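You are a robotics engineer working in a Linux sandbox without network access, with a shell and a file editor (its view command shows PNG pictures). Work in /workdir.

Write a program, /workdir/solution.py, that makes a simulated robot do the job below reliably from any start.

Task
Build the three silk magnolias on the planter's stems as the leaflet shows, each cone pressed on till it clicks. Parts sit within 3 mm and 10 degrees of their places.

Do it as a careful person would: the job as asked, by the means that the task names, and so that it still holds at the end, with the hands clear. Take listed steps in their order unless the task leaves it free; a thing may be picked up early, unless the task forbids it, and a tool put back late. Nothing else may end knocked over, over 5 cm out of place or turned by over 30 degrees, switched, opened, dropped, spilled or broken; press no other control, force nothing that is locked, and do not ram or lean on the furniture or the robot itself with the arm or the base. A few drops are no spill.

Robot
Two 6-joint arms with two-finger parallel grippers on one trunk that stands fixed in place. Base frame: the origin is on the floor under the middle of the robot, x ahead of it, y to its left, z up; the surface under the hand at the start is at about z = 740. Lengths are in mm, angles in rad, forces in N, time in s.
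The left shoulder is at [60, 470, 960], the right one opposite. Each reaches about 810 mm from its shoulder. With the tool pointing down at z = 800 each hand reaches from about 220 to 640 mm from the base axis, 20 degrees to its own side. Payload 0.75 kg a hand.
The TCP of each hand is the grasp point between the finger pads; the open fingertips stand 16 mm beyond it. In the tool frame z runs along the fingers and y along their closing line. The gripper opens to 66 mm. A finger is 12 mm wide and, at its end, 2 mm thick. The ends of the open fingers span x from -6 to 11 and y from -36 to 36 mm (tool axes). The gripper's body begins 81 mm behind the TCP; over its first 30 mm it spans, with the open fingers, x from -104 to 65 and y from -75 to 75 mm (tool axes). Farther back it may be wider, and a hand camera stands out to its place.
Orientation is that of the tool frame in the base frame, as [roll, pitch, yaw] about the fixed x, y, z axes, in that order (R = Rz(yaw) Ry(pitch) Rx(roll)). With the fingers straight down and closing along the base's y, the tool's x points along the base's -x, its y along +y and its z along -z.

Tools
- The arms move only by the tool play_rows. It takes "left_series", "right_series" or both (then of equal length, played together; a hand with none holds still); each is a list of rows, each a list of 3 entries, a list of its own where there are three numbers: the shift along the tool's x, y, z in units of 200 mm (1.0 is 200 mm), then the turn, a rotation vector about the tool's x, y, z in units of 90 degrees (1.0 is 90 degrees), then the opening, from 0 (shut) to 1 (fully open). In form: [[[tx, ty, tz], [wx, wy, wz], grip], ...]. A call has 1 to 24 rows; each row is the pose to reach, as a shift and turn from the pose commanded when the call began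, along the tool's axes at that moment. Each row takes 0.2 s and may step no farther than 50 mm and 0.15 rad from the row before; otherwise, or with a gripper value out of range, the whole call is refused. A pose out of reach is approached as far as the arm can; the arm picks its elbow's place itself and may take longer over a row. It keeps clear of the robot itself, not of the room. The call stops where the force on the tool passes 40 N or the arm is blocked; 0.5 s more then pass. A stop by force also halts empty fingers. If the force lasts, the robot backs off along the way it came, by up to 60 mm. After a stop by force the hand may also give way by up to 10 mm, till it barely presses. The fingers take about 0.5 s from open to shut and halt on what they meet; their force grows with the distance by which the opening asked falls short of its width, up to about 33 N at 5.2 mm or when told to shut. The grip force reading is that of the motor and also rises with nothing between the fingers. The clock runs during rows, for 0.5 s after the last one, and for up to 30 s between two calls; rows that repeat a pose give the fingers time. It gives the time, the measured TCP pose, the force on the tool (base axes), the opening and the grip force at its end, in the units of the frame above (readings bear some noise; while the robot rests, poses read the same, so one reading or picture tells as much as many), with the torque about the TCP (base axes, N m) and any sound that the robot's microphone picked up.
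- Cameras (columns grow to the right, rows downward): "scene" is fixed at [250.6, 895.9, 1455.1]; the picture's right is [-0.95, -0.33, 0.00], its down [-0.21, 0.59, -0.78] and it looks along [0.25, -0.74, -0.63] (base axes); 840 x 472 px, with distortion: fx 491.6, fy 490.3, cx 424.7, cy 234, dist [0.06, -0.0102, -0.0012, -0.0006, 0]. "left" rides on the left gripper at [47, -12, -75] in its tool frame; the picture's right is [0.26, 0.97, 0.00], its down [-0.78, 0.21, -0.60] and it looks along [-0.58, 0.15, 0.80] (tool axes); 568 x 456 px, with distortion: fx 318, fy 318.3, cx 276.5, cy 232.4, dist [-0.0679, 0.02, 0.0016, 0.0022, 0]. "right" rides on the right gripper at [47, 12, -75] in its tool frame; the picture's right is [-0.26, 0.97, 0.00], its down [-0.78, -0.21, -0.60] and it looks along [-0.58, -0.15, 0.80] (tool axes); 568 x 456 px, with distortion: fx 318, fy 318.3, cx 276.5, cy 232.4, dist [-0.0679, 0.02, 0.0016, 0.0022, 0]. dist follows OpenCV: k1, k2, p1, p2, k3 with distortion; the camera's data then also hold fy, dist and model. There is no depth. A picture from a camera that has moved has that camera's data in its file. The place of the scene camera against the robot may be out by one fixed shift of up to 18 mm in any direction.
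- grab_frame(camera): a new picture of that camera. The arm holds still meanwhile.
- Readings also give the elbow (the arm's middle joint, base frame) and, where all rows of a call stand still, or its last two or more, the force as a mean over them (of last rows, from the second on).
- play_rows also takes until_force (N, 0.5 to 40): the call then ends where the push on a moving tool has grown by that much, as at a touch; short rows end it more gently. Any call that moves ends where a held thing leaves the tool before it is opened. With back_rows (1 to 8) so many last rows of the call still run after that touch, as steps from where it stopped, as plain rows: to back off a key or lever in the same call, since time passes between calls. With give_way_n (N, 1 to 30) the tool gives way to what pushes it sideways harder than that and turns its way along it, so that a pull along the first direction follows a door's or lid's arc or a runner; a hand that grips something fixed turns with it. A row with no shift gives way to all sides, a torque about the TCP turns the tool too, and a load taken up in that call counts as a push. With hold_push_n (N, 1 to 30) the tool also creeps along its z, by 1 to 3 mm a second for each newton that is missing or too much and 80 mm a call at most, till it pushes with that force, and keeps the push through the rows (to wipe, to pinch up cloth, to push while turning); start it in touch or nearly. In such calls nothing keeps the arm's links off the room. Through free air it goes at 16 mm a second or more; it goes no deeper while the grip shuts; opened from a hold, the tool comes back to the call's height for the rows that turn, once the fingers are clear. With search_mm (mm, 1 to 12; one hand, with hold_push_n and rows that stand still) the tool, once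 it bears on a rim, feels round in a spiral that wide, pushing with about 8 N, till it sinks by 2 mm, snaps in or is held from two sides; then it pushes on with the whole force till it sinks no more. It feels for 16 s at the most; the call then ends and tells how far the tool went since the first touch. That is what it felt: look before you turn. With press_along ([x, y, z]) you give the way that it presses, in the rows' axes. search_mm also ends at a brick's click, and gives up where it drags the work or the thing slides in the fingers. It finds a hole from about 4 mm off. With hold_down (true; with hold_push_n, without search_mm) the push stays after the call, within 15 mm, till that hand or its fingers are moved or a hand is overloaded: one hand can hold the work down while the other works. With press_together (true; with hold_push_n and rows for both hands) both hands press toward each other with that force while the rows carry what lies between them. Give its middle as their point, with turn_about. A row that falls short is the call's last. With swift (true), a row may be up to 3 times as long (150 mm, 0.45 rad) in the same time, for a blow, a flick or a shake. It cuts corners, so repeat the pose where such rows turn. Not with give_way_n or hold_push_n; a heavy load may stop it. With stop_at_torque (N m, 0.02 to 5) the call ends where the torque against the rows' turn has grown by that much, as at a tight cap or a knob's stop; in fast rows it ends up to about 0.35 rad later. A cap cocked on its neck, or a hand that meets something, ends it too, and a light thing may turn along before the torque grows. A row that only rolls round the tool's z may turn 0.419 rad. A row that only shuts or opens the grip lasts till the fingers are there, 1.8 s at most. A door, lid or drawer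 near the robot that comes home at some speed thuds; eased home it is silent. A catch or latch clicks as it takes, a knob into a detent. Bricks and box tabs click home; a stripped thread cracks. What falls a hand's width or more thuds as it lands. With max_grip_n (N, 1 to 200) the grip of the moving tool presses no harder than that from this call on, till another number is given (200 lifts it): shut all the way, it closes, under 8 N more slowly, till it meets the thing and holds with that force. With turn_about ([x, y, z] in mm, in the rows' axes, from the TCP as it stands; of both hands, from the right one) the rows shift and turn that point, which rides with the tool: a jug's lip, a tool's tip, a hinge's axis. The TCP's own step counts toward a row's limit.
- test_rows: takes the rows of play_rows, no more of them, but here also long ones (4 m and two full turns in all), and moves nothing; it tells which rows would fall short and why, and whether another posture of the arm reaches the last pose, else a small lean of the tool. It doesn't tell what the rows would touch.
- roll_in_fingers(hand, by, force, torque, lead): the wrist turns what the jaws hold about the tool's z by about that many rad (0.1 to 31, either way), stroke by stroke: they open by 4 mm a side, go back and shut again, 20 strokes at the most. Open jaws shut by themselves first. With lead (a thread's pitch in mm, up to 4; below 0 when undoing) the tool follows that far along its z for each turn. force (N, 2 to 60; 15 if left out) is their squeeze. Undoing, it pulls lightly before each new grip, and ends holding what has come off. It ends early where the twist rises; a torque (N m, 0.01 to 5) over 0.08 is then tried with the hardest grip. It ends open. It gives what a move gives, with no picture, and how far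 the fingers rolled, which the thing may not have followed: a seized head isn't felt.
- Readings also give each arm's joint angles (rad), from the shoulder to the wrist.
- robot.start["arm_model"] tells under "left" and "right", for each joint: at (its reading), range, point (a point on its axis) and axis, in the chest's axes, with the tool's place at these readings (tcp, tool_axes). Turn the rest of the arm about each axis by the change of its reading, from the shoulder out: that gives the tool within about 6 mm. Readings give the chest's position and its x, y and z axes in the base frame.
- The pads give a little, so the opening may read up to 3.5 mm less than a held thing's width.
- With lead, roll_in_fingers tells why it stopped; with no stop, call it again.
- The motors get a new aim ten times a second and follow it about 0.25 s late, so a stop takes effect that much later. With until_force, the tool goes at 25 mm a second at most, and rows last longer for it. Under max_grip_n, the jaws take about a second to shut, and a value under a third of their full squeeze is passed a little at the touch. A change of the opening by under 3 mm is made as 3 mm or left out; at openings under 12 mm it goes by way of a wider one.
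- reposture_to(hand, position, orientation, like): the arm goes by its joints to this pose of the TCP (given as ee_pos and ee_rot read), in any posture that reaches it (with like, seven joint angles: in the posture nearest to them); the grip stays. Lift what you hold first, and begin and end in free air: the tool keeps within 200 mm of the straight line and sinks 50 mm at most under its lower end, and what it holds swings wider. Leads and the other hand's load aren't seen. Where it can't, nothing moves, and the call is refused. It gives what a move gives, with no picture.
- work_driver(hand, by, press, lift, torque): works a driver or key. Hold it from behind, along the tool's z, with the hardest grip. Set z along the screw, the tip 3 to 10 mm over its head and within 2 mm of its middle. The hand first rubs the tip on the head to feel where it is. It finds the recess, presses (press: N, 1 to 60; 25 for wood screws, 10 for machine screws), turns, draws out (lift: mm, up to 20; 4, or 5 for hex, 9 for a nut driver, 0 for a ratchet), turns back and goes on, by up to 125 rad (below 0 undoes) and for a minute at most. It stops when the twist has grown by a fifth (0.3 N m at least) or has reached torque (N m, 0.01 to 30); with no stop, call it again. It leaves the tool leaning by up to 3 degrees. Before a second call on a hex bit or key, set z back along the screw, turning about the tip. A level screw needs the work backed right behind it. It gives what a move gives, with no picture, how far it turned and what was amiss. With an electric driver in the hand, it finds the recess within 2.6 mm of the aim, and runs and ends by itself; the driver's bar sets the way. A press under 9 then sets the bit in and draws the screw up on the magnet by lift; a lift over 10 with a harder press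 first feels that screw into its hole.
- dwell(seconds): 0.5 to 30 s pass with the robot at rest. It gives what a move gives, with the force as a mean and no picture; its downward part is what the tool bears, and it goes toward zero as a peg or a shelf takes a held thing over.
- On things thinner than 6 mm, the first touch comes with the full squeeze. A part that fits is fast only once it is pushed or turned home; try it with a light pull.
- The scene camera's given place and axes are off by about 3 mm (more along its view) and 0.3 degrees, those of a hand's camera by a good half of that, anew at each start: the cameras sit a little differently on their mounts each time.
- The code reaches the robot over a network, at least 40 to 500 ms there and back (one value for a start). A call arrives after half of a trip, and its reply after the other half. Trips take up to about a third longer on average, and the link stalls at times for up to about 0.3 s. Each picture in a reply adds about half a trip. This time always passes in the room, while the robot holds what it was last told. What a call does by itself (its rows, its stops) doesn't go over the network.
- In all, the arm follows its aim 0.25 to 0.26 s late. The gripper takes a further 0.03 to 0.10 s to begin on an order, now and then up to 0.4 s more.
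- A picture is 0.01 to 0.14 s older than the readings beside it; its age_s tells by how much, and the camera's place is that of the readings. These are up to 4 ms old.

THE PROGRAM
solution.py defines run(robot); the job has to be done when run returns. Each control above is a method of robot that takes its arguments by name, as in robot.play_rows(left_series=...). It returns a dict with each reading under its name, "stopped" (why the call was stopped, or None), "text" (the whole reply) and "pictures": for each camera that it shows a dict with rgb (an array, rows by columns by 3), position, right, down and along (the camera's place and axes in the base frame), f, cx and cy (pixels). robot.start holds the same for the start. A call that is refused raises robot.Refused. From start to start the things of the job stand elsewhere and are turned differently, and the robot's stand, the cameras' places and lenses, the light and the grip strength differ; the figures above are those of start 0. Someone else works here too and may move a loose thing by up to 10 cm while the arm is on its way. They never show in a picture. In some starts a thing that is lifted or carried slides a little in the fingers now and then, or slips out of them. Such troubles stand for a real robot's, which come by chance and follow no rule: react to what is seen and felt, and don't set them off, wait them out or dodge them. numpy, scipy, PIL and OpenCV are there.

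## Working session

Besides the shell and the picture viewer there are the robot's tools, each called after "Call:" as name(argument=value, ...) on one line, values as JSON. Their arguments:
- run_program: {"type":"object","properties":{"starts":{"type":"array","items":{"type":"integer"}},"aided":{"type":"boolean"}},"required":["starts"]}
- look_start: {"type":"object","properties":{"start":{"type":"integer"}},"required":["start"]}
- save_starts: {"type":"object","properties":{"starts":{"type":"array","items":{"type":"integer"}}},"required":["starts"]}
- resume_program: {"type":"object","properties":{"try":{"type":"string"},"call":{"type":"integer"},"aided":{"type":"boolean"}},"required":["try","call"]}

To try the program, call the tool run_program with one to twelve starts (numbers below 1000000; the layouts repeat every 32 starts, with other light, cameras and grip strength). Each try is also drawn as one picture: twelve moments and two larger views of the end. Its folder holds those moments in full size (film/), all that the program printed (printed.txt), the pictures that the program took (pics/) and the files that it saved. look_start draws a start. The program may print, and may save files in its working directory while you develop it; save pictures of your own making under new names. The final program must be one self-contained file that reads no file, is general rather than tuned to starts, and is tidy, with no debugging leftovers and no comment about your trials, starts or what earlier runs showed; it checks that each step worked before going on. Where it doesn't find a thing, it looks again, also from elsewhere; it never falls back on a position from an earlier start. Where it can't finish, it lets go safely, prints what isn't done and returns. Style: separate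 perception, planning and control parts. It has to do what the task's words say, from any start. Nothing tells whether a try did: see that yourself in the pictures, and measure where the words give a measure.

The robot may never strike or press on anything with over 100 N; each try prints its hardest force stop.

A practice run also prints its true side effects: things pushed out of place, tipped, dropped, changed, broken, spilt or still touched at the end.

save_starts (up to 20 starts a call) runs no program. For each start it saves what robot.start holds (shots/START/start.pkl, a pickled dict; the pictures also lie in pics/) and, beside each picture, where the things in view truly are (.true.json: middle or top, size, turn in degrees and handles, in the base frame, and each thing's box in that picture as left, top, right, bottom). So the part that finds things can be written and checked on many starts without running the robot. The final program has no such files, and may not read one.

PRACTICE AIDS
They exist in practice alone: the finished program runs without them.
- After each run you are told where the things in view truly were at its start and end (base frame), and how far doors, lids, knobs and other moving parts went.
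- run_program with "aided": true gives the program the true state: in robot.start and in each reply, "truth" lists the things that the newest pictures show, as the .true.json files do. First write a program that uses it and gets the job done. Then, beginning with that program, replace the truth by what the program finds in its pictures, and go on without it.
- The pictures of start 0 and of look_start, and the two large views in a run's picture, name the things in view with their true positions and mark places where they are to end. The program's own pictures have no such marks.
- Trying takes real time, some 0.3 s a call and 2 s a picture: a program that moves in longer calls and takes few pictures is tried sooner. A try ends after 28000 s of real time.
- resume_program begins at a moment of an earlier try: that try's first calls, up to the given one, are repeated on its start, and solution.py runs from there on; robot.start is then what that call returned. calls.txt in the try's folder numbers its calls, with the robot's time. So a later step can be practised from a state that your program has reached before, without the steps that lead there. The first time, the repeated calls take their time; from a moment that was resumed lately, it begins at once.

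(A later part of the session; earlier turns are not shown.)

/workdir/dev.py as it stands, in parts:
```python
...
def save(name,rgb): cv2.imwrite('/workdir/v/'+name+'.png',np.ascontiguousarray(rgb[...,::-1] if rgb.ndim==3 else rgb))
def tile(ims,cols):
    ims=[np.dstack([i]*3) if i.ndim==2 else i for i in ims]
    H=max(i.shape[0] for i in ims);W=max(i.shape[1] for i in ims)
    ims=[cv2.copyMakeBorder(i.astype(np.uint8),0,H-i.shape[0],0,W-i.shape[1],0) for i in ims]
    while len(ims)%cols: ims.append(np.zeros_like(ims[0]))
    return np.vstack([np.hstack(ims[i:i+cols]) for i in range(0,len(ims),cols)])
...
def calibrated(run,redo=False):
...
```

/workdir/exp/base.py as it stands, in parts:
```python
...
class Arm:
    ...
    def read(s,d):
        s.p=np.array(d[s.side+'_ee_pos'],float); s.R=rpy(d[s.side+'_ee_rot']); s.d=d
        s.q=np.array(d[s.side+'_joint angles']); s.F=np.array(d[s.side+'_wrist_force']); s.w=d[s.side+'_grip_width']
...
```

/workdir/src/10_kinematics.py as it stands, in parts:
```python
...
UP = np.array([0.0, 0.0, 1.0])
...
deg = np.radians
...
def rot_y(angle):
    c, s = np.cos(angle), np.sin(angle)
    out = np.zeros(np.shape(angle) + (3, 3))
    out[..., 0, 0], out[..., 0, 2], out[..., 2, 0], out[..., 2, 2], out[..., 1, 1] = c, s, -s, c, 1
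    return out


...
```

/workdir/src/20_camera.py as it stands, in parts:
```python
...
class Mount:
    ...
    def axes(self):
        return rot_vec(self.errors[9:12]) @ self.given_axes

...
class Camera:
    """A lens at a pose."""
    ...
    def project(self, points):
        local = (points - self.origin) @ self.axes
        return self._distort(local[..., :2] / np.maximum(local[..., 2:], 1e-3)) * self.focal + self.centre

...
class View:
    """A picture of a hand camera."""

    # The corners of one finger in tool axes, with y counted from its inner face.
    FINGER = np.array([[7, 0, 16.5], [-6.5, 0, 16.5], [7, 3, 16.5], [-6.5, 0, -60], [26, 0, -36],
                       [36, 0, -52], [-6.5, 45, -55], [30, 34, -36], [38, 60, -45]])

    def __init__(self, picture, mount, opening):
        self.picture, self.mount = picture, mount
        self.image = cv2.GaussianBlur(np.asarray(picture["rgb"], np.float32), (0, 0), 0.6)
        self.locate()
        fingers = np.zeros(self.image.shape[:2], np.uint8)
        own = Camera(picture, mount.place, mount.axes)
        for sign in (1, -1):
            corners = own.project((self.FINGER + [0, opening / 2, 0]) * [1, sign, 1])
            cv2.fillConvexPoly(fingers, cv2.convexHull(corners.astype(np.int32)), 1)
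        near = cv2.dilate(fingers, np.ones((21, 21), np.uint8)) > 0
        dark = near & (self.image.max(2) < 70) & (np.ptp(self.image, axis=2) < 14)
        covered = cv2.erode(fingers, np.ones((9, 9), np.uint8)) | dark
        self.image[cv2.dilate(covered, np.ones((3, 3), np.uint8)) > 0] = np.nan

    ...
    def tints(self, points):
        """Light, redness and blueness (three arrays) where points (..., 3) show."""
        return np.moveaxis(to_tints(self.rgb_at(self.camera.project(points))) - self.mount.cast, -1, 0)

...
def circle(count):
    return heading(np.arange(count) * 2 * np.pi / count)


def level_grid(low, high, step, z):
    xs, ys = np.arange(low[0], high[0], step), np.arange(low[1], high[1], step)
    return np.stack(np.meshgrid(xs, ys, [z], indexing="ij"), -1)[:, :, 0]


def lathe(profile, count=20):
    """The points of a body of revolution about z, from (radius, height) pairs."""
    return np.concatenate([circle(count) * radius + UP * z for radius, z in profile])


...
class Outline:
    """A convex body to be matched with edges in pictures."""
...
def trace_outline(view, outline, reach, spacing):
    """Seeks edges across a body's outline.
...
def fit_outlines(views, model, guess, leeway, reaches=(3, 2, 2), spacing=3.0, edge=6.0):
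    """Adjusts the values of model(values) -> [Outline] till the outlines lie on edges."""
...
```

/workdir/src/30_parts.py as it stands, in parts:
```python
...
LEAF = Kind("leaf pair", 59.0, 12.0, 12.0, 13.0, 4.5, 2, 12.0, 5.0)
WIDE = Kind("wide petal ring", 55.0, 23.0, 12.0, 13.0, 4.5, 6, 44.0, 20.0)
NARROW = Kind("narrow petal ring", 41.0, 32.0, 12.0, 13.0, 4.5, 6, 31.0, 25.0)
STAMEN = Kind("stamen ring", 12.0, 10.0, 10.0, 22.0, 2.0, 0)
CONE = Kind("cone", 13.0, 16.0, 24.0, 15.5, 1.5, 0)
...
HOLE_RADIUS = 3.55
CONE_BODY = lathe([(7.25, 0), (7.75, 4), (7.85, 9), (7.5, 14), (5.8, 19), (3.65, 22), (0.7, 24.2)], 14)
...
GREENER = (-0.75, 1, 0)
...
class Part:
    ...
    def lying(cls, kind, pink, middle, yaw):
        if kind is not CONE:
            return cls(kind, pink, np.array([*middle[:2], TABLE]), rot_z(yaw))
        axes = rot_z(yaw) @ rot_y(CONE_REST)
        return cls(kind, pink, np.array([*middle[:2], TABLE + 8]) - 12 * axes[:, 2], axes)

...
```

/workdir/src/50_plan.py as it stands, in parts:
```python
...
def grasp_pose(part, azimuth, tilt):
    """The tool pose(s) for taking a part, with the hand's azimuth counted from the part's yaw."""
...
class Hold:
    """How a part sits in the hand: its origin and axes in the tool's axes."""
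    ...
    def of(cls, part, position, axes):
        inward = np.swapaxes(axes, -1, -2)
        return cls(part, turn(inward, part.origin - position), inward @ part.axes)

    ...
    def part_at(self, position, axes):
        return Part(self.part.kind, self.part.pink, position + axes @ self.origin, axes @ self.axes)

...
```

View /workdir/v/c.png

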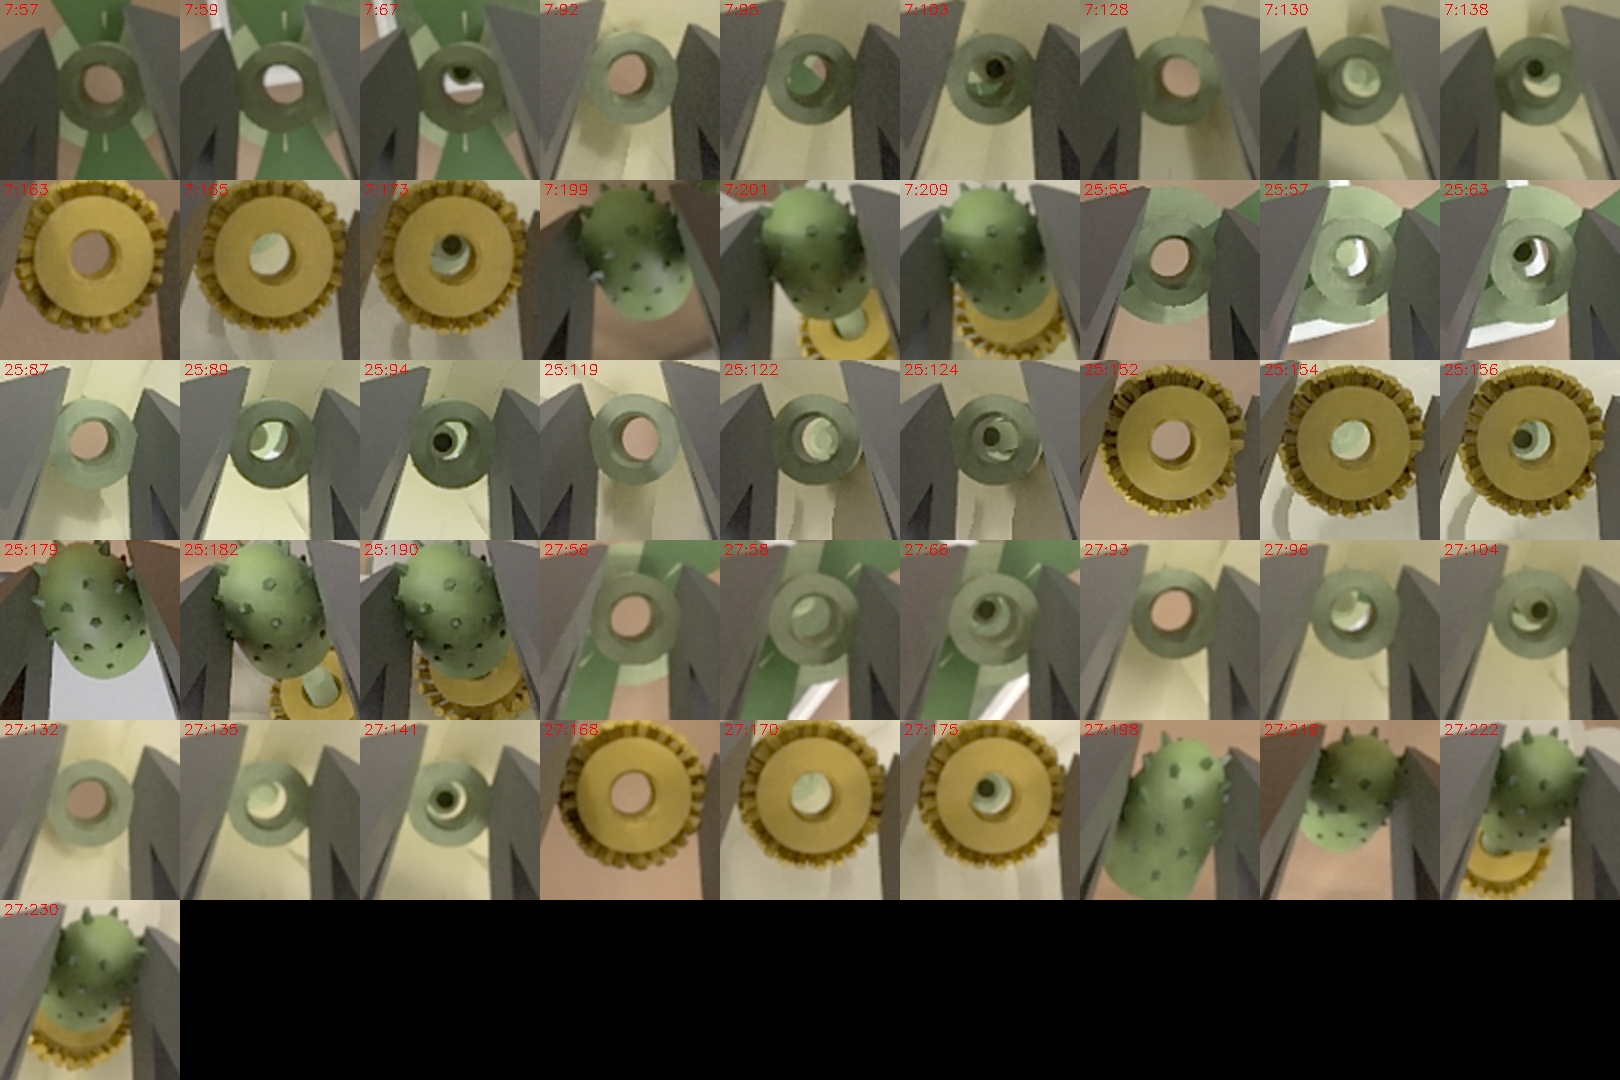

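```bash
cd /workdir; cat > t.py <<'E'
exec(open('dev.py').read())
exec(open('draft.py').read())
ims=[]
KK=[LEAF,WIDE,NARROW,STAMEN,CONE]
for r in ('7','25','27'):
    L,M,V,G=calibrated('013_start'+r)
    NL=[l.split() for l in open(f'runs/013_start{r}/notes.txt')]; N={int(l[0]):l[1] for l in NL}
    for v in V:
        tag=N.get(v.index)
        if tag=='hover':
            l=[l for l in open(f'runs/013_start{r}/notes.txt') if l.startswith(f'{v.index} hover')][0]; kind=[k for k in KK if k.name in l][0]
            az,ti=deg(np.array(l.split('[')[1].split(']')[0].split(),float))
        if tag=='shut':
            p=Part.lying(kind,False,np.zeros(3),0); pos,ax=grasp_pose(p,az,ti); pos[2]=v.hand[0][2]; h0=Hold.of(p,pos,ax)
        if tag in('lifted,','lifted','over','trimmed'):
            t=time.time(); h,F=fit_hold(v,h0); 
            q=h.part_at(*v.hand); tip=find_pin_tip(v,q.origin-UP*3) if tag=='trimmed' and kind is not CONE else None
            print(r,v.index,kind.name[:4],tag[:4],F.values[:3],'%.1f'%np.degrees(F.values[3]),F.spread[:3],'%.1f'%np.degrees(F.spread[3]),F.found,F.tried,None if tip is None else tip-q.origin,'%.2f'%(time.time()-t))
            c=v.camera.project(v.hand[0]+v.hand[1]@[0,0,6.]).astype(int)
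            a=np.nan_to_num(v.image)[c[1]-45:c[1]+45,c[0]-45:c[0]+45].astype(float); a=255*(a/255)**.55
            a=cv2.resize(a.astype(np.uint8),None,fx=2,fy=2,interpolation=cv2.INTER_CUBIC); cv2.putText(a,r+':'+str(v.index),(3,14),0,.5,(255,0,0),1)
            for o in held_outlines(q):
                b,n,off,st=trace_outline(v,o,2,3); px=(v.camera.project(b@o.cloud)-c+45+.25)*2
                for x,s,f in zip(px,st,off):
                    if np.isfinite(s): a[int(x[1])%180,int(x[0])%180]=(255,255,255) if abs(f)<1 and s>3 else (255,0,0)
            if tip is not None: x=(v.camera.project(tip)-c+45+.25)*2; cv2.circle(a,(int(x[0]),int(x[1])),2,(255,0,0),-1)
            ims.append(a)
save('c',tile(ims,9))
E
cat > draft.py <<'E'
def held_outlines(part):
    """The edges of a part that show while it is between the fingers."""
    if part.kind is CONE:
        return [Outline(part.origin + CONE_BODY @ part.axes.T, GREENER)]

    def rim(radius, height):
        return part.origin + lathe([(radius, height)], 32) @ part.axes.T

    def through(height):
        def shown(view, points):
            eye, points = ((p - part.origin) @ part.axes for p in (view.camera.origin, points))
            crossing = eye + (points - eye) * (height - eye[2]) / (points[:, 2:] - eye[2])
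            return np.hypot(crossing[:, 0], crossing[:, 1]) < HOLE_RADIUS
        return shown

    hub = part.kind.hub
    return [Outline(rim(8.7 if part.kind is STAMEN else 6.5, hub)),
            Outline(rim(HOLE_RADIUS, hub), None, through(0.0)), Outline(rim(HOLE_RADIUS, 0.0), None, through(hub))]

def fit_hold(view, hold):
    def moved(values):
        pivot, swing = hold.origin + hold.axes[:, 2] * hold.part.kind.hub / 2, rot_y(values[3])
        return Hold(hold.part, pivot + values[:3] + swing @ (hold.origin - pivot), swing @ hold.axes)
    def model(values): return held_outlines(moved(values).part_at(*view.hand))
    F=fit_outlines([view],model,[0,0,0,0],[1.5,.5,1.5,.06],(5,3,2,2),2.,3.)
    return moved(F.values),F

def find_pin_tip(view, expected):
    grid = level_grid(expected[:2] - 6, expected[:2] + 6, 0.2, expected[2])
    light = np.nan_to_num(view.tints(grid)[0], nan=3.0)
    radius = np.hypot(*np.mgrid[-14:15, -14:15]) * 0.2
    spot, halo = radius < 1.4, (radius > 2.1) & (radius < 2.8)
    depth = cv2.filter2D(light, -1, halo / halo.sum() - spot / spot.sum())
    depth[np.linalg.norm(grid - expected, axis=2) > 3.2] = 0
    print('   depth %.2f'%depth.max())
    return grid.reshape(-1, 3)[np.argmax(depth)] if depth.max() > 0.25 else None
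E
python3 t.py
```

```text
7 57 leaf lift [0. 0. 0.] 0.0 [1.5 0.5 1.5] 3.4 0 0 None 0.01
7 59 leaf over [0. 0. 0.] 0.0 [1.5 0.5 1.5] 3.4 0 0 None 0.01
   depth 0.00
7 67 leaf trim [0. 0. 0.] 0.0 [1.5 0.5 1.5] 3.4 0 0 None 0.01
7 92 wide lift [0. 0. 0.] 0.0 [1.5 0.5 1.5] 3.4 0 0 None 0.01
7 95 wide over [0. 0. 0.] 0.0 [1.5 0.5 1.5] 3.4 0 0 None 0.01
   depth 0.00
7 103 wide trim [0. 0. 0.] 0.0 [1.5 0.5 1.5] 3.4 0 0 None 0.01
7 128 narr lift [0. 0. 0.] 0.0 [1.5 0.5 1.5] 3.4 0 0 None 0.01
7 130 narr over [0. 0. 0.] 0.0 [1.5 0.5 1.5] 3.4 0 0 None 0.01
   depth 0.00
7 138 narr trim [0. 0. 0.] 0.0 [1.5 0.5 1.5] 3.4 0 0 None 0.01
7 163 stam lift [ 1.85 -0.13 -3.29] -0.5 [0.23 0.1  0.4 ] 1.0 71 89 None 0.01
7 165 stam over [ 1.83 -0.15 -3.42] -0.3 [0.21 0.08 0.37] 0.8 89 93 None 0.01
   depth 1.43
7 173 stam trim [ 1.79 -0.09 -3.33] -0.1 [0.23 0.09 0.39] 0.9 80 92 [-0.8 -1.2 -3. ] 0.01
7 199 cone lift [-0.12  0.1   0.07] 0.1 [0.63 0.39 1.34] 3.0 8 15 None 0.01
7 201 cone over [-0.21  0.15  0.1 ] -0.1 [0.56 0.3  1.31] 2.8 11 20 None 0.00
7 209 cone trim [-0.47 -0.04 -0.24] -0.1 [0.65 0.41 1.35] 3.2 6 18 None 0.00
25 55 leaf lift [0. 0. 0.] 0.0 [1.5 0.5 1.5] 3.4 0 0 None 0.01
25 57 leaf over [0. 0. 0.] 0.0 [1.5 0.5 1.5] 3.4 0 0 None 0.01
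   depth 0.00
25 63 leaf trim [0. 0. 0.] 0.0 [1.5 0.5 1.5] 3.4 0 0 None 0.01
25 87 wide lift [0. 0. 0.] 0.0 [1.5 0.5 1.5] 3.4 0 0 None 0.01
25 89 wide over [0. 0. 0.] 0.0 [1.5 0.5 1.5] 3.4 0 0 None 0.01
   depth 0.00
25 94 wide trim [0. 0. 0.] 0.0 [1.5 0.5 1.5] 3.4 0 0 None 0.01
25 119 narr lift [0. 0. 0.] 0.0 [1.5 0.5 1.5] 3.4 0 0 None 0.01
25 122 narr over [0. 0. 0.] 0.0 [1.5 0.5 1.5] 3.4 0 0 None 0.01
   depth 0.00
25 124 narr trim [0. 0. 0.] 0.0 [1.5 0.5 1.5] 3.4 0 0 None 0.01
25 152 stam lift [ 1.15  0.36 -3.61] 0.3 [0.26 0.1  0.44] 0.9 85 92 None 0.01
25 154 stam over [ 0.99  0.41 -3.43] 0.1 [0.28 0.11 0.47] 0.8 86 90 None 0.01
   depth 1.38
25 156 stam trim [ 1.06  0.37 -3.56] -0.2 [0.28 0.12 0.48] 0.9 79 83 [ 0.2  0.8 -3. ] 0.02
25 179 cone lift [0.13 0.05 0.15] 0.1 [0.54 0.29 1.31] 2.9 13 19 None 0.01
25 182 cone over [ 0.7  -0.03  0.22] 0.0 [0.52 0.27 1.3 ] 2.5 14 22 None 0.01
25 190 cone trim [0.53 0.12 0.4 ] -0.3 [0.54 0.29 1.31] 2.6 13 22 None 0.01
27 56 leaf lift [0. 0. 0.] 0.0 [1.5 0.5 1.5] 3.4 0 0 None 0.01
27 58 leaf over [0. 0. 0.] 0.0 [1.5 0.5 1.5] 3.4 0 0 None 0.01
   depth 0.00
27 66 leaf trim [0. 0. 0.] 0.0 [1.5 0.5 1.5] 3.4 0 0 None 0.02
27 93 wide lift [0. 0. 0.] 0.0 [1.5 0.5 1.5] 3.4 0 0 None 0.01
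27 96 wide over [0. 0. 0.] 0.0 [1.5 0.5 1.5] 3.4 0 0 None 0.01
   depth 0.00
27 104 wide trim [0. 0. 0.] 0.0 [1.5 0.5 1.5] 3.4 0 0 None 0.02
27 132 narr lift [0. 0. 0.] 0.0 [1.5 0.5 1.5] 3.4 0 0 None 0.01
27 135 narr over [0. 0. 0.] 0.0 [1.5 0.5 1.5] 3.4 0 0 None 0.01
   depth 0.00
27 141 narr trim [0. 0. 0.] 0.0 [1.5 0.5 1.5] 3.4 0 0 None 0.01
27 168 stam lift [ 2.16  0.1  -3.18] -0.6 [0.27 0.11 0.49] 0.8 90 97 None 0.01
27 170 stam over [ 2.34  0.04 -3.62] -0.7 [0.24 0.09 0.43] 0.8 96 99 None 0.01
   depth 1.44
27 175 stam trim [ 2.32  0.04 -3.61] -1.1 [0.26 0.11 0.47] 0.9 78 93 [ 0.4  0.4 -3. ] 0.02
27 198 cone lift [-0.82  0.31 -0.76] 0.6 [0.57 0.23 1.3 ] 3.3 12 16 None 0.01
27 219 cone lift [-0.41  0.   -0.16] 0.1 [0.77 0.45 1.38] 3.4 0 21 None 0.01
27 222 cone over [-0.   -0.01  0.01] -0.0 [0.78 0.47 1.43] 3.4 0 22 None 0.01
27 230 cone trim [0.23 0.   0.08] -0.0 [0.79 0.45 1.4 ] 3.4 0 23 None 0.01
```

View /workdir/v/c.png

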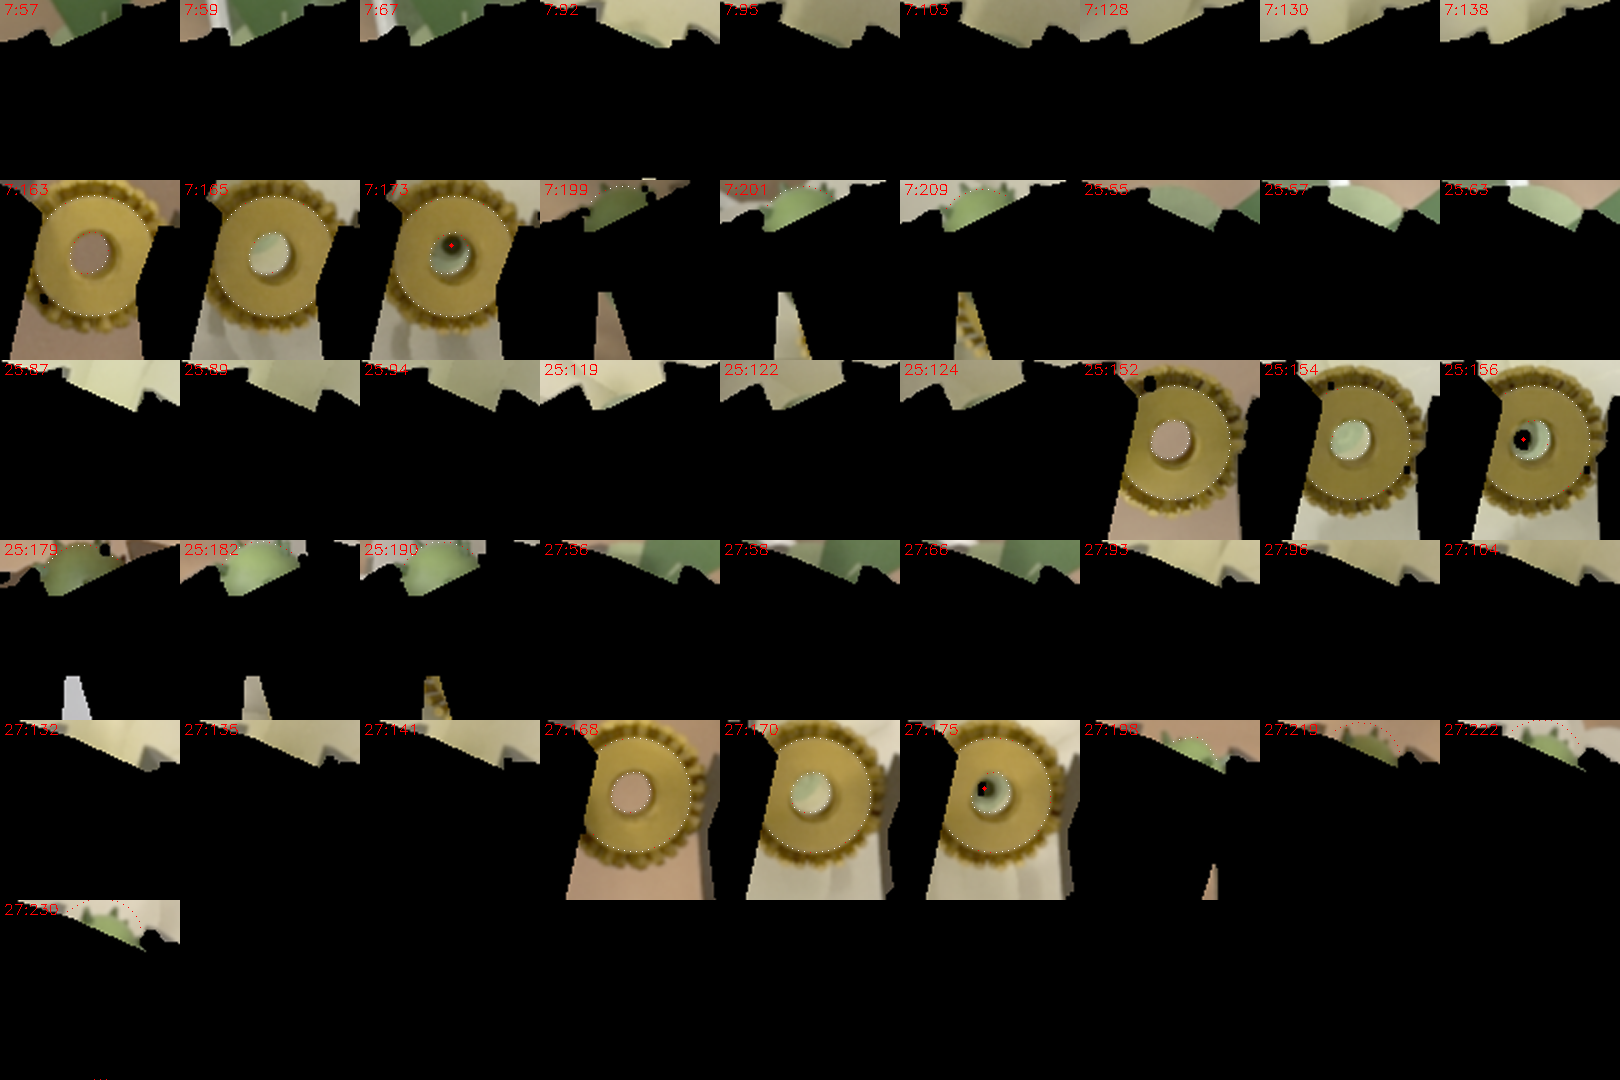

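```bash
cd /workdir; cat > t2.py <<'E'
exec(open('dev.py').read())
from scipy.optimize import minimize
L,M,V,G=calibrated('013_start25')
L7,M7,V7,G=calibrated('013_start7')
vs=[v for v in V if v.index in (46,48,55,87,89,152,103,106)]+[v for v in V7 if v.index in (46,48,57,92,84,163)]+[V[3],V[12]]
def gt(v):
    im=cv2.GaussianBlur(np.asarray(v.picture['rgb'],np.float32),(0,0),1); return (im.max(2)<70)&(np.ptp(im,axis=2)<13)
GT=[gt(v) for v in vs]
def mask(v,F):
    m=np.zeros((456,568),np.uint8); own=Camera(v.picture,v.mount.place,v.mount.axes); w=v.last[v.mount.side+'_grip_width']
    for s in(1,-1): cv2.fillConvexPoly(m,cv2.convexHull(np.clip(own.project((F+[0,w/2,0])*[1,s,1]),-3000,3000).astype(np.int32)),1)
    return m>0
F=View.FINGER.astype(float).copy()
def cost(F): return sum(((m&~g).sum()*.6+(g&~m)[120:].sum()) for v,g in zip(vs,GT) for m in [mask(v,F)])/len(vs)
F[4]=[20,0,-30]; F[5]=[30,8,-45]
best=cost(F); print(best)
for step in (4,2,1,1):
    for rep in range(2):
        for i in range(3,len(F)):
            for j in range(3):
                for s in(step,-step):
                    G2=F.copy(); G2[i,j]+=s
                    if G2[i,1]<0: continue
                    c=cost(G2)
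                    if c<best-3: best,F=c,G2
    print(best,F.tolist())
ims=[]
for v in vs[::2]+vs[1:2]:
    a=(255*(np.array(v.picture['rgb'])/255)**.6).astype(np.uint8); m=mask(v,F).astype(np.uint8); a[(m-cv2.erode(m,np.ones((3,3))))>0]=(255,0,0); ims.append(a[::2,::2])
save('c',tile(ims,5))
E
time python3 t2.py
```

```text
29405.64999999999
18017.475 [[7.0, 0.0, 16.5], [-6.5, 0.0, 16.5], [7.0, 3.0, 16.5], [-14.5, 4.0, -64.0], [16.0, 4.0, -30.0], [30.0, 8.0, -45.0], [-14.5, 53.0, -59.0], [26.0, 34.0, -36.0], [30.0, 56.0, -53.0]]
14343.737500000001 [[7.0, 0.0, 16.5], [-6.5, 0.0, 16.5], [7.0, 3.0, 16.5], [-18.5, 6.0, -62.0], [16.0, 4.0, -30.0], [28.0, 8.0, -45.0], [-16.5, 53.0, -59.0], [22.0, 34.0, -36.0], [26.0, 52.0, -57.0]]
12647.162499999999 [[7.0, 0.0, 16.5], [-6.5, 0.0, 16.5], [7.0, 3.0, 16.5], [-20.5, 6.0, -61.0], [16.0, 4.0, -30.0], [28.0, 8.0, -45.0], [-16.5, 53.0, -60.0], [20.0, 34.0, -36.0], [24.0, 50.0, -59.0]]
11288.374999999998 [[7.0, 0.0, 16.5], [-6.5, 0.0, 16.5], [7.0, 3.0, 16.5], [-22.5, 7.0, -59.0], [16.0, 4.0, -30.0], [26.0, 8.0, -45.0], [-17.5, 53.0, -60.0], [18.0, 34.0, -36.0], [22.0, 48.0, -60.0]]
real	0m14.492s
user	0m13.881s
sys	0m0.668s
```

View /workdir/v/c.png

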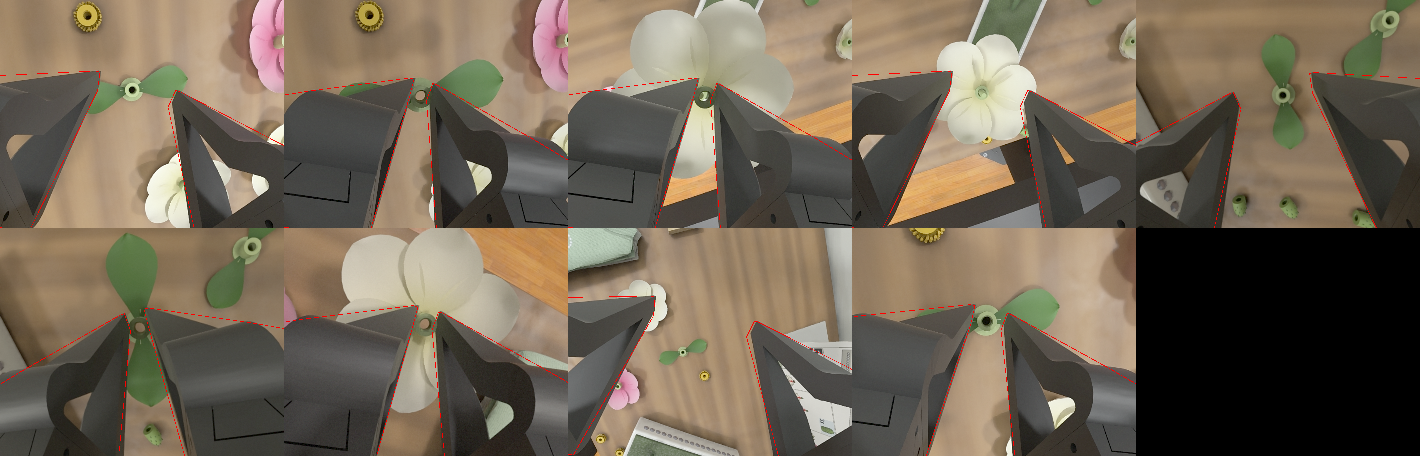

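```bash
cd /workdir; python3 - <<'E'
s=open('src/20_camera.py').read()
s=s.replace("""[[7, 0, 16.5], [-6.5, 0, 16.5], [7, 3, 16.5], [-6.5, 0, -60], [26, 0, -36],
                       [36, 0, -52], [-6.5, 45, -55], [30, 34, -36], [38, 60, -45]])""","""[[7, 0, 16.5], [-6.5, 0, 16.5], [7, 3, 16.5], [-22.5, 7, -59], [16, 4, -30],
                       [26, 8, -45], [-17.5, 53, -60], [18, 34, -36], [22, 48, -60]])""")
s=s.replace("np.ones((21, 21), np.uint8)","np.ones((13, 13), np.uint8)")
open('src/20_camera.py','w').write(s)
E
sed -i 's/8.7 if/9.0 if/' draft.py; python3 t.py
```

```text
7 57 leaf lift [-1.47  0.34 -0.85] -2.9 [0.61 0.21 1.14] 1.0 33 62 None 0.01
7 59 leaf over [-1.27  0.38 -0.39] -2.1 [0.61 0.22 1.19] 1.8 19 65 None 0.01
   depth 1.41
7 67 leaf trim [-0.25 -0.04  0.11] 0.8 [0.66 0.21 1.15] 1.4 17 63 [-0.6 -0.  -3. ] 0.02
7 92 wide lift [ 0.49  0.11 -1.08] -1.7 [0.5  0.17 1.01] 0.8 48 70 None 0.01
7 95 wide over [ 0.16  0.14 -0.61] -2.1 [0.59 0.19 1.15] 1.0 30 59 None 0.01
   depth 0.73
7 103 wide trim [ 0.07 -0.   -0.45] -2.3 [0.62 0.18 1.19] 1.2 23 55 [-0. -2. -3.] 0.01
7 128 narr lift [-0.28  0.44 -0.2 ] -2.8 [0.58 0.2  1.12] 1.0 32 70 None 0.01
7 130 narr over [-0.26  0.45 -0.27] -2.5 [0.58 0.2  1.12] 0.9 36 67 None 0.01
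   depth 1.17
7 138 narr trim [-0.33  0.52 -0.16] -3.2 [0.59 0.21 1.13] 1.0 31 68 [ 1.   1.4 -3. ] 0.01
7 163 stam lift [ 0.57  0.23 -0.93] -0.5 [0.22 0.07 0.36] 1.1 88 105 None 0.01
7 165 stam over [ 0.46  0.24 -0.91] -0.6 [0.21 0.07 0.36] 0.8 98 106 None 0.01
   depth 1.42
7 173 stam trim [ 0.43  0.26 -0.91] -0.7 [0.21 0.06 0.36] 1.0 96 106 [-0.8 -1.4 -3. ] 0.01
7 199 cone lift [-0.39  0.48 -0.94] -5.6 [0.59 0.23 1.12] 1.5 31 50 None 0.01
7 201 cone over [-0.23  0.08  0.01] -0.5 [0.57 0.3  1.3 ] 2.6 10 50 None 0.01
7 209 cone trim [-0.9   0.23 -0.73] -2.5 [0.59 0.23 1.15] 1.7 23 54 None 0.01
25 55 leaf lift [ 0.32  0.56 -1.59] -0.1 [0.62 0.18 1.14] 1.0 29 63 None 0.01
25 57 leaf over [ 0.2   0.56 -1.08] -2.7 [0.54 0.18 1.04] 1.1 30 71 None 0.01
   depth 1.72
25 63 leaf trim [ 0.24  0.59 -1.13] -2.8 [0.54 0.18 1.02] 0.9 34 68 [-0.2 -0.4 -3. ] 0.01
25 87 wide lift [ 0.12  0.5  -1.51] -1.8 [0.56 0.18 1.09] 0.9 37 69 None 0.01
25 89 wide over [-0.04  0.48 -1.37] -2.2 [0.59 0.18 1.13] 1.0 38 68 None 0.01
   depth 1.60
25 94 wide trim [-0.13  0.36 -0.57] 0.3 [0.62 0.21 1.21] 1.1 25 64 [-1.6  0.4 -3. ] 0.01
25 119 narr lift [ 0.26  0.08 -0.13] -2.0 [0.45 0.16 0.92] 0.8 43 72 None 0.01
25 122 narr over [ 0.23  0.1  -0.3 ] -1.7 [0.55 0.21 1.13] 1.0 32 63 None 0.01
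   depth 0.98
25 124 narr trim [ 0.22  0.22 -0.17] -1.5 [0.57 0.2  1.19] 1.1 27 60 [-1.4  2.6 -3. ] 0.01
25 152 stam lift [-0.18  0.62 -1.24] -0.0 [0.21 0.07 0.35] 0.9 109 110 None 0.01
25 154 stam over [-0.26  0.64 -1.21] -0.3 [0.21 0.07 0.36] 0.9 108 115 None 0.01
   depth 1.27
25 156 stam trim [-0.29  0.65 -1.18] -0.4 [0.21 0.07 0.35] 0.9 107 117 [ 0.2  0.6 -3. ] 0.01
25 179 cone lift [ 0.13 -0.03 -0.28] -0.7 [0.53 0.24 1.16] 1.9 10 50 None 0.00
25 182 cone over [ 0.6   0.1  -0.48] -4.1 [0.55 0.24 1.13] 1.6 17 45 None 0.00
25 190 cone trim [ 0.4   0.2  -0.59] -5.2 [0.56 0.23 1.12] 1.5 31 45 None 0.00
27 56 leaf lift [ 0.66  0.42 -1.22] -2.7 [0.6  0.18 1.15] 1.0 38 65 None 0.01
27 58 leaf over [ 0.35  0.35 -0.99] -1.3 [0.63 0.17 1.16] 1.1 26 65 None 0.01
   depth 1.15
27 66 leaf trim [ 0.04  0.39 -1.36] 2.2 [0.57 0.16 0.93] 0.8 36 58 [ 1.  -0.2 -3. ] 0.01
27 93 wide lift [ 0.55  0.48 -0.54] 2.6 [0.49 0.15 0.82] 0.8 42 67 None 0.01
27 96 wide over [ 0.57  0.44 -0.74] 2.0 [0.56 0.15 0.93] 0.9 38 67 None 0.01
   depth 1.09
27 104 wide trim [ 0.37  0.35 -0.46] 1.4 [0.62 0.16 1.03] 1.1 30 67 [-0.6 -2.  -3. ] 0.01
27 132 narr lift [-0.29  0.3  -1.19] -2.9 [0.6  0.18 1.16] 0.9 38 69 None 0.01
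27 135 narr over [-0.31  0.26 -1.24] -2.8 [0.61 0.19 1.17] 1.0 31 66 None 0.01
   depth 1.57
27 141 narr trim [-0.31  0.27 -0.44] 0.6 [0.62 0.18 1.18] 1.0 29 63 [-1.4  0.  -3. ] 0.01
27 168 stam lift [ 1.08  0.26 -1.21] -0.7 [0.21 0.07 0.38] 0.8 99 112 None 0.01
27 170 stam over [ 1.06  0.26 -1.3 ] -0.7 [0.2  0.06 0.34] 0.8 115 121 None 0.01
   depth 1.40
27 175 stam trim [ 1.08  0.25 -1.35] -0.8 [0.2  0.06 0.34] 0.9 104 121 [ 0.4  0.2 -3. ] 0.01
27 198 cone lift [-0.38  0.01 -2.38] -2.0 [0.49 0.19 0.75] 2.8 20 58 None 0.01
27 219 cone lift [-1.09  0.18 -0.81] -0.1 [0.64 0.34 1.2 ] 2.2 6 43 None 0.01
27 222 cone over [-0.41 -0.01 -0.2 ] -0.2 [0.71 0.41 1.25] 2.7 1 41 None 0.01
27 230 cone trim [-1.25  0.03 -0.7 ] -0.6 [0.69 0.36 1.21] 2.4 4 42 None 0.01
```

View /workdir/v/c.png

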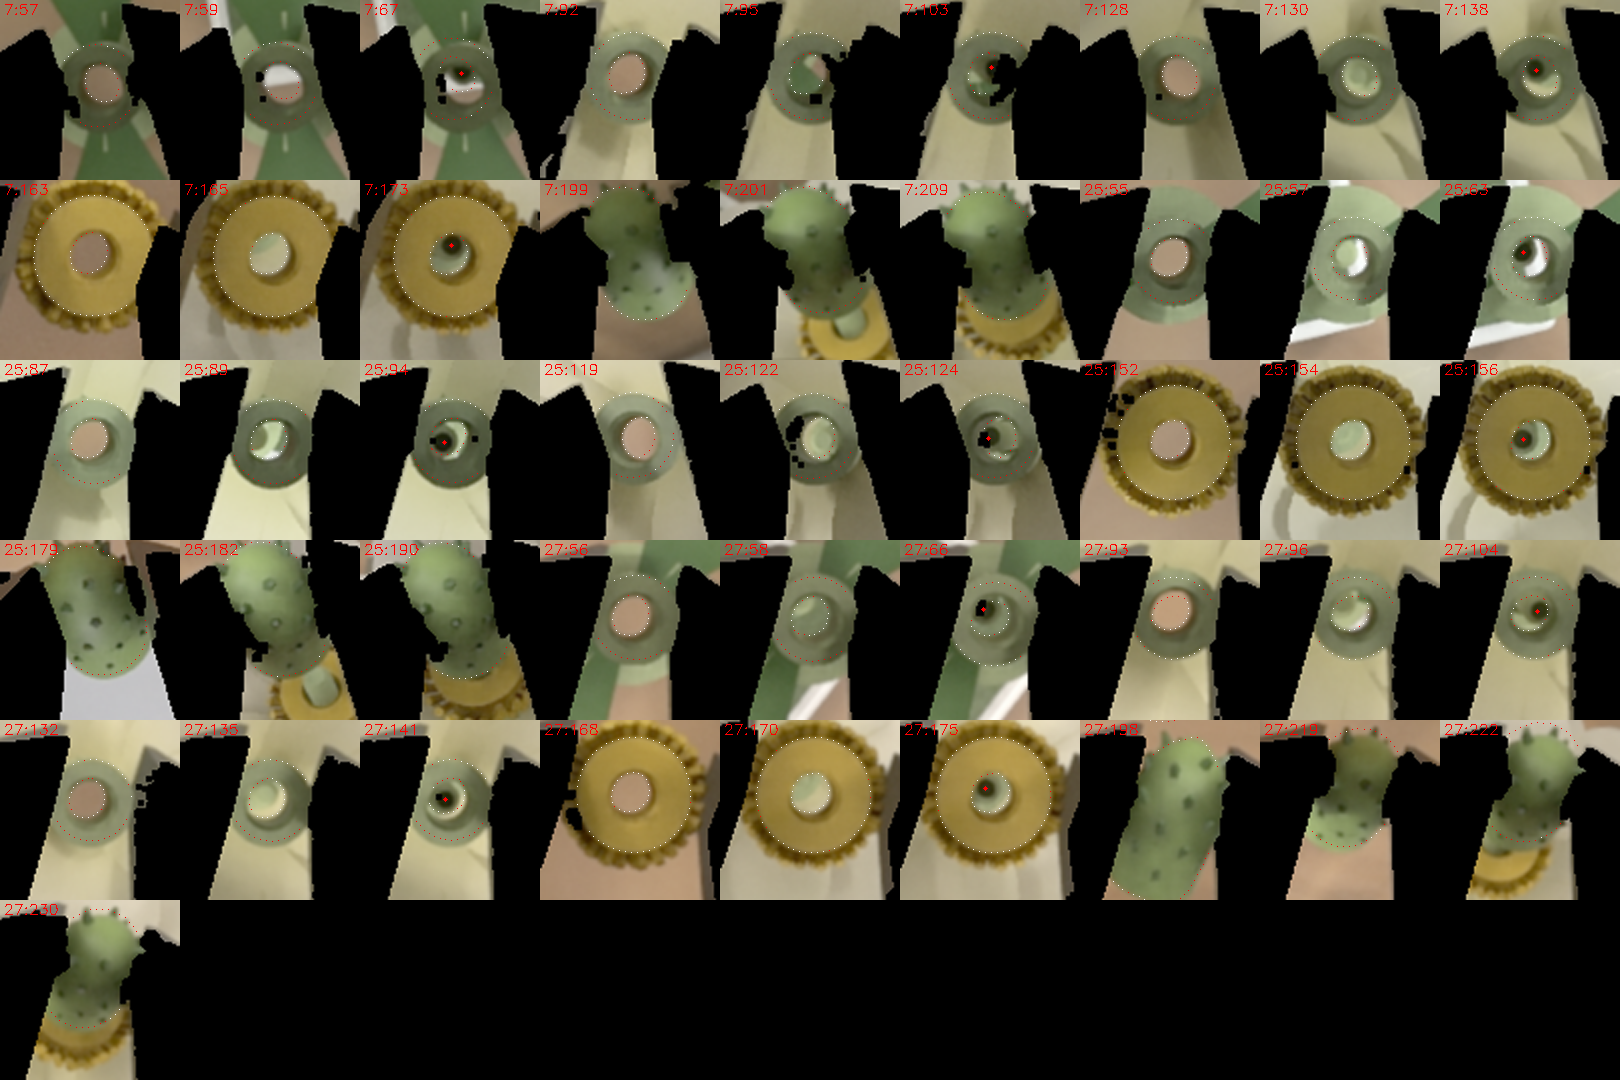

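```bash
cd /workdir; cat > t2.py <<'E'
exec(open('dev.py').read())
ims=[]
KK=[LEAF,WIDE,NARROW,STAMEN,CONE]
def outl(part,R,r1,r0,low):
    def rim(radius, height): return part.origin + lathe([(radius, height)], 32) @ part.axes.T
    def through(height,r):
        def shown(view, points):
            eye, points = ((p - part.origin) @ part.axes for p in (view.camera.origin, points))
            crossing = eye + (points - eye) * (height - eye[2]) / (points[:, 2:] - eye[2])
            return np.hypot(crossing[:, 0], crossing[:, 1]) < r
        return shown
    hub=part.kind.hub
    return [Outline(rim(R,hub)),Outline(rim(r1,hub),None,through(low,r0)),Outline(rim(r0,low),None,through(hub,r1))]
for r in ('7','25','27'):
    L,M,V,G=calibrated('013_start'+r)
    NL=[l.split() for l in open(f'runs/013_start{r}/notes.txt')]; N={int(l[0]):l[1] for l in NL}
    for v in V:
        tag=N.get(v.index)
        if tag=='hover':
            l=[l for l in open(f'runs/013_start{r}/notes.txt') if l.startswith(f'{v.index} hover')][0]; kind=[k for k in KK if k.name in l][0]
            az,ti=deg(np.array(l.split('[')[1].split(']')[0].split(),float))
        if tag=='shut':
            p=Part.lying(kind,False,np.zeros(3),0); pos,ax=grasp_pose(p,az,ti); pos[2]=v.hand[0][2]; h0=Hold.of(p,pos,ax)
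        if tag in('lifted,',) :
            v.image=cv2.GaussianBlur(np.asarray(v.picture['rgb'], np.float32), (0, 0), 0.6)
            q=h0.part_at(*v.hand)
            def model(x): return outl(Part(kind,False,q.origin+[x[0],x[1],0],q.axes),*x[2:])
            F=fit_outlines([v],model,[0,0,9 if kind is STAMEN else 6.7,3.5,3.5,0],[1.5,1.5,.5,.3,.3,3],(5,3,2,2,2),2.,3.)
            print(r,v.index,kind.name[:4],np.degrees(ti),F.values,F.spread[2:],F.found,F.tried)
            c=v.camera.project(v.hand[0]+v.hand[1]@[0,0,6.]).astype(int)
            a=np.array(v.picture['rgb'])[c[1]-35:c[1]+35,c[0]-35:c[0]+35].astype(float); a=255*(a/255)**.55
            a=cv2.resize(a.astype(np.uint8),None,fx=4,fy=4,interpolation=cv2.INTER_CUBIC); cv2.putText(a,r+':'+str(v.index),(3,14),0,.5,(255,0,0),1)
            for o in model(F.values):
                b,n,off,st=trace_outline(v,o,2,3); px=(v.camera.project(b@o.cloud)-c+35+.375)*4
                for x,s,f in zip(px,st,off):
                    if np.isfinite(s): cv2.circle(a,(int(x[0]),int(x[1])),1,(255,255,255) if abs(f)<1 and s>3 else (255,0,0),-1)
            ims.append(a)
save('c',tile(ims,6))
E
python3 t2.py
```

```text
7 57 leaf 25.0 [-1.71 -1.03  7.03  3.69  3.61  1.63] [0.06 0.11 0.17 1.44] 74 98
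7 92 wide 25.0 [0.23 0.22 6.97 3.64 3.57 0.95] [0.05 0.11 0.18 1.44] 86 101
7 128 narr 25.0 [ 0.03 -0.87  7.03  3.59  3.62  1.19] [0.06 0.11 0.18 1.51] 68 99
7 163 stam 25.0 [0.24 0.33 9.11 3.59 3.58 0.67] [0.03 0.16 0.19 1.46] 102 124
25 55 leaf 25.0 [-0.5   0.76  7.11  3.64  3.56  0.96] [0.06 0.11 0.21 1.72] 67 98
25 87 wide 25.0 [0.95 0.49 7.02 3.65 3.55 0.57] [0.06 0.11 0.18 1.55] 77 97
25 119 narr 29.999999999999996 [0.16 0.27 7.08 3.61 3.58 1.02] [0.05 0.11 0.17 1.54] 87 100
25 152 stam 25.0 [-1.07 -0.    9.09  3.62  3.56  1.21] [0.04 0.1  0.2  1.6 ] 113 119
27 56 leaf 25.0 [-0.48  0.11  7.17  3.7   3.65  0.96] [0.05 0.1  0.19 1.67] 87 101
27 93 wide 25.0 [-0.58 -0.66  7.19  3.66  3.63  1.4 ] [0.05 0.11 0.18 1.69] 77 101
27 132 narr 25.0 [-0.34  1.07  7.08  3.6   3.59  0.89] [0.05 0.11 0.17 1.63] 82 96
```

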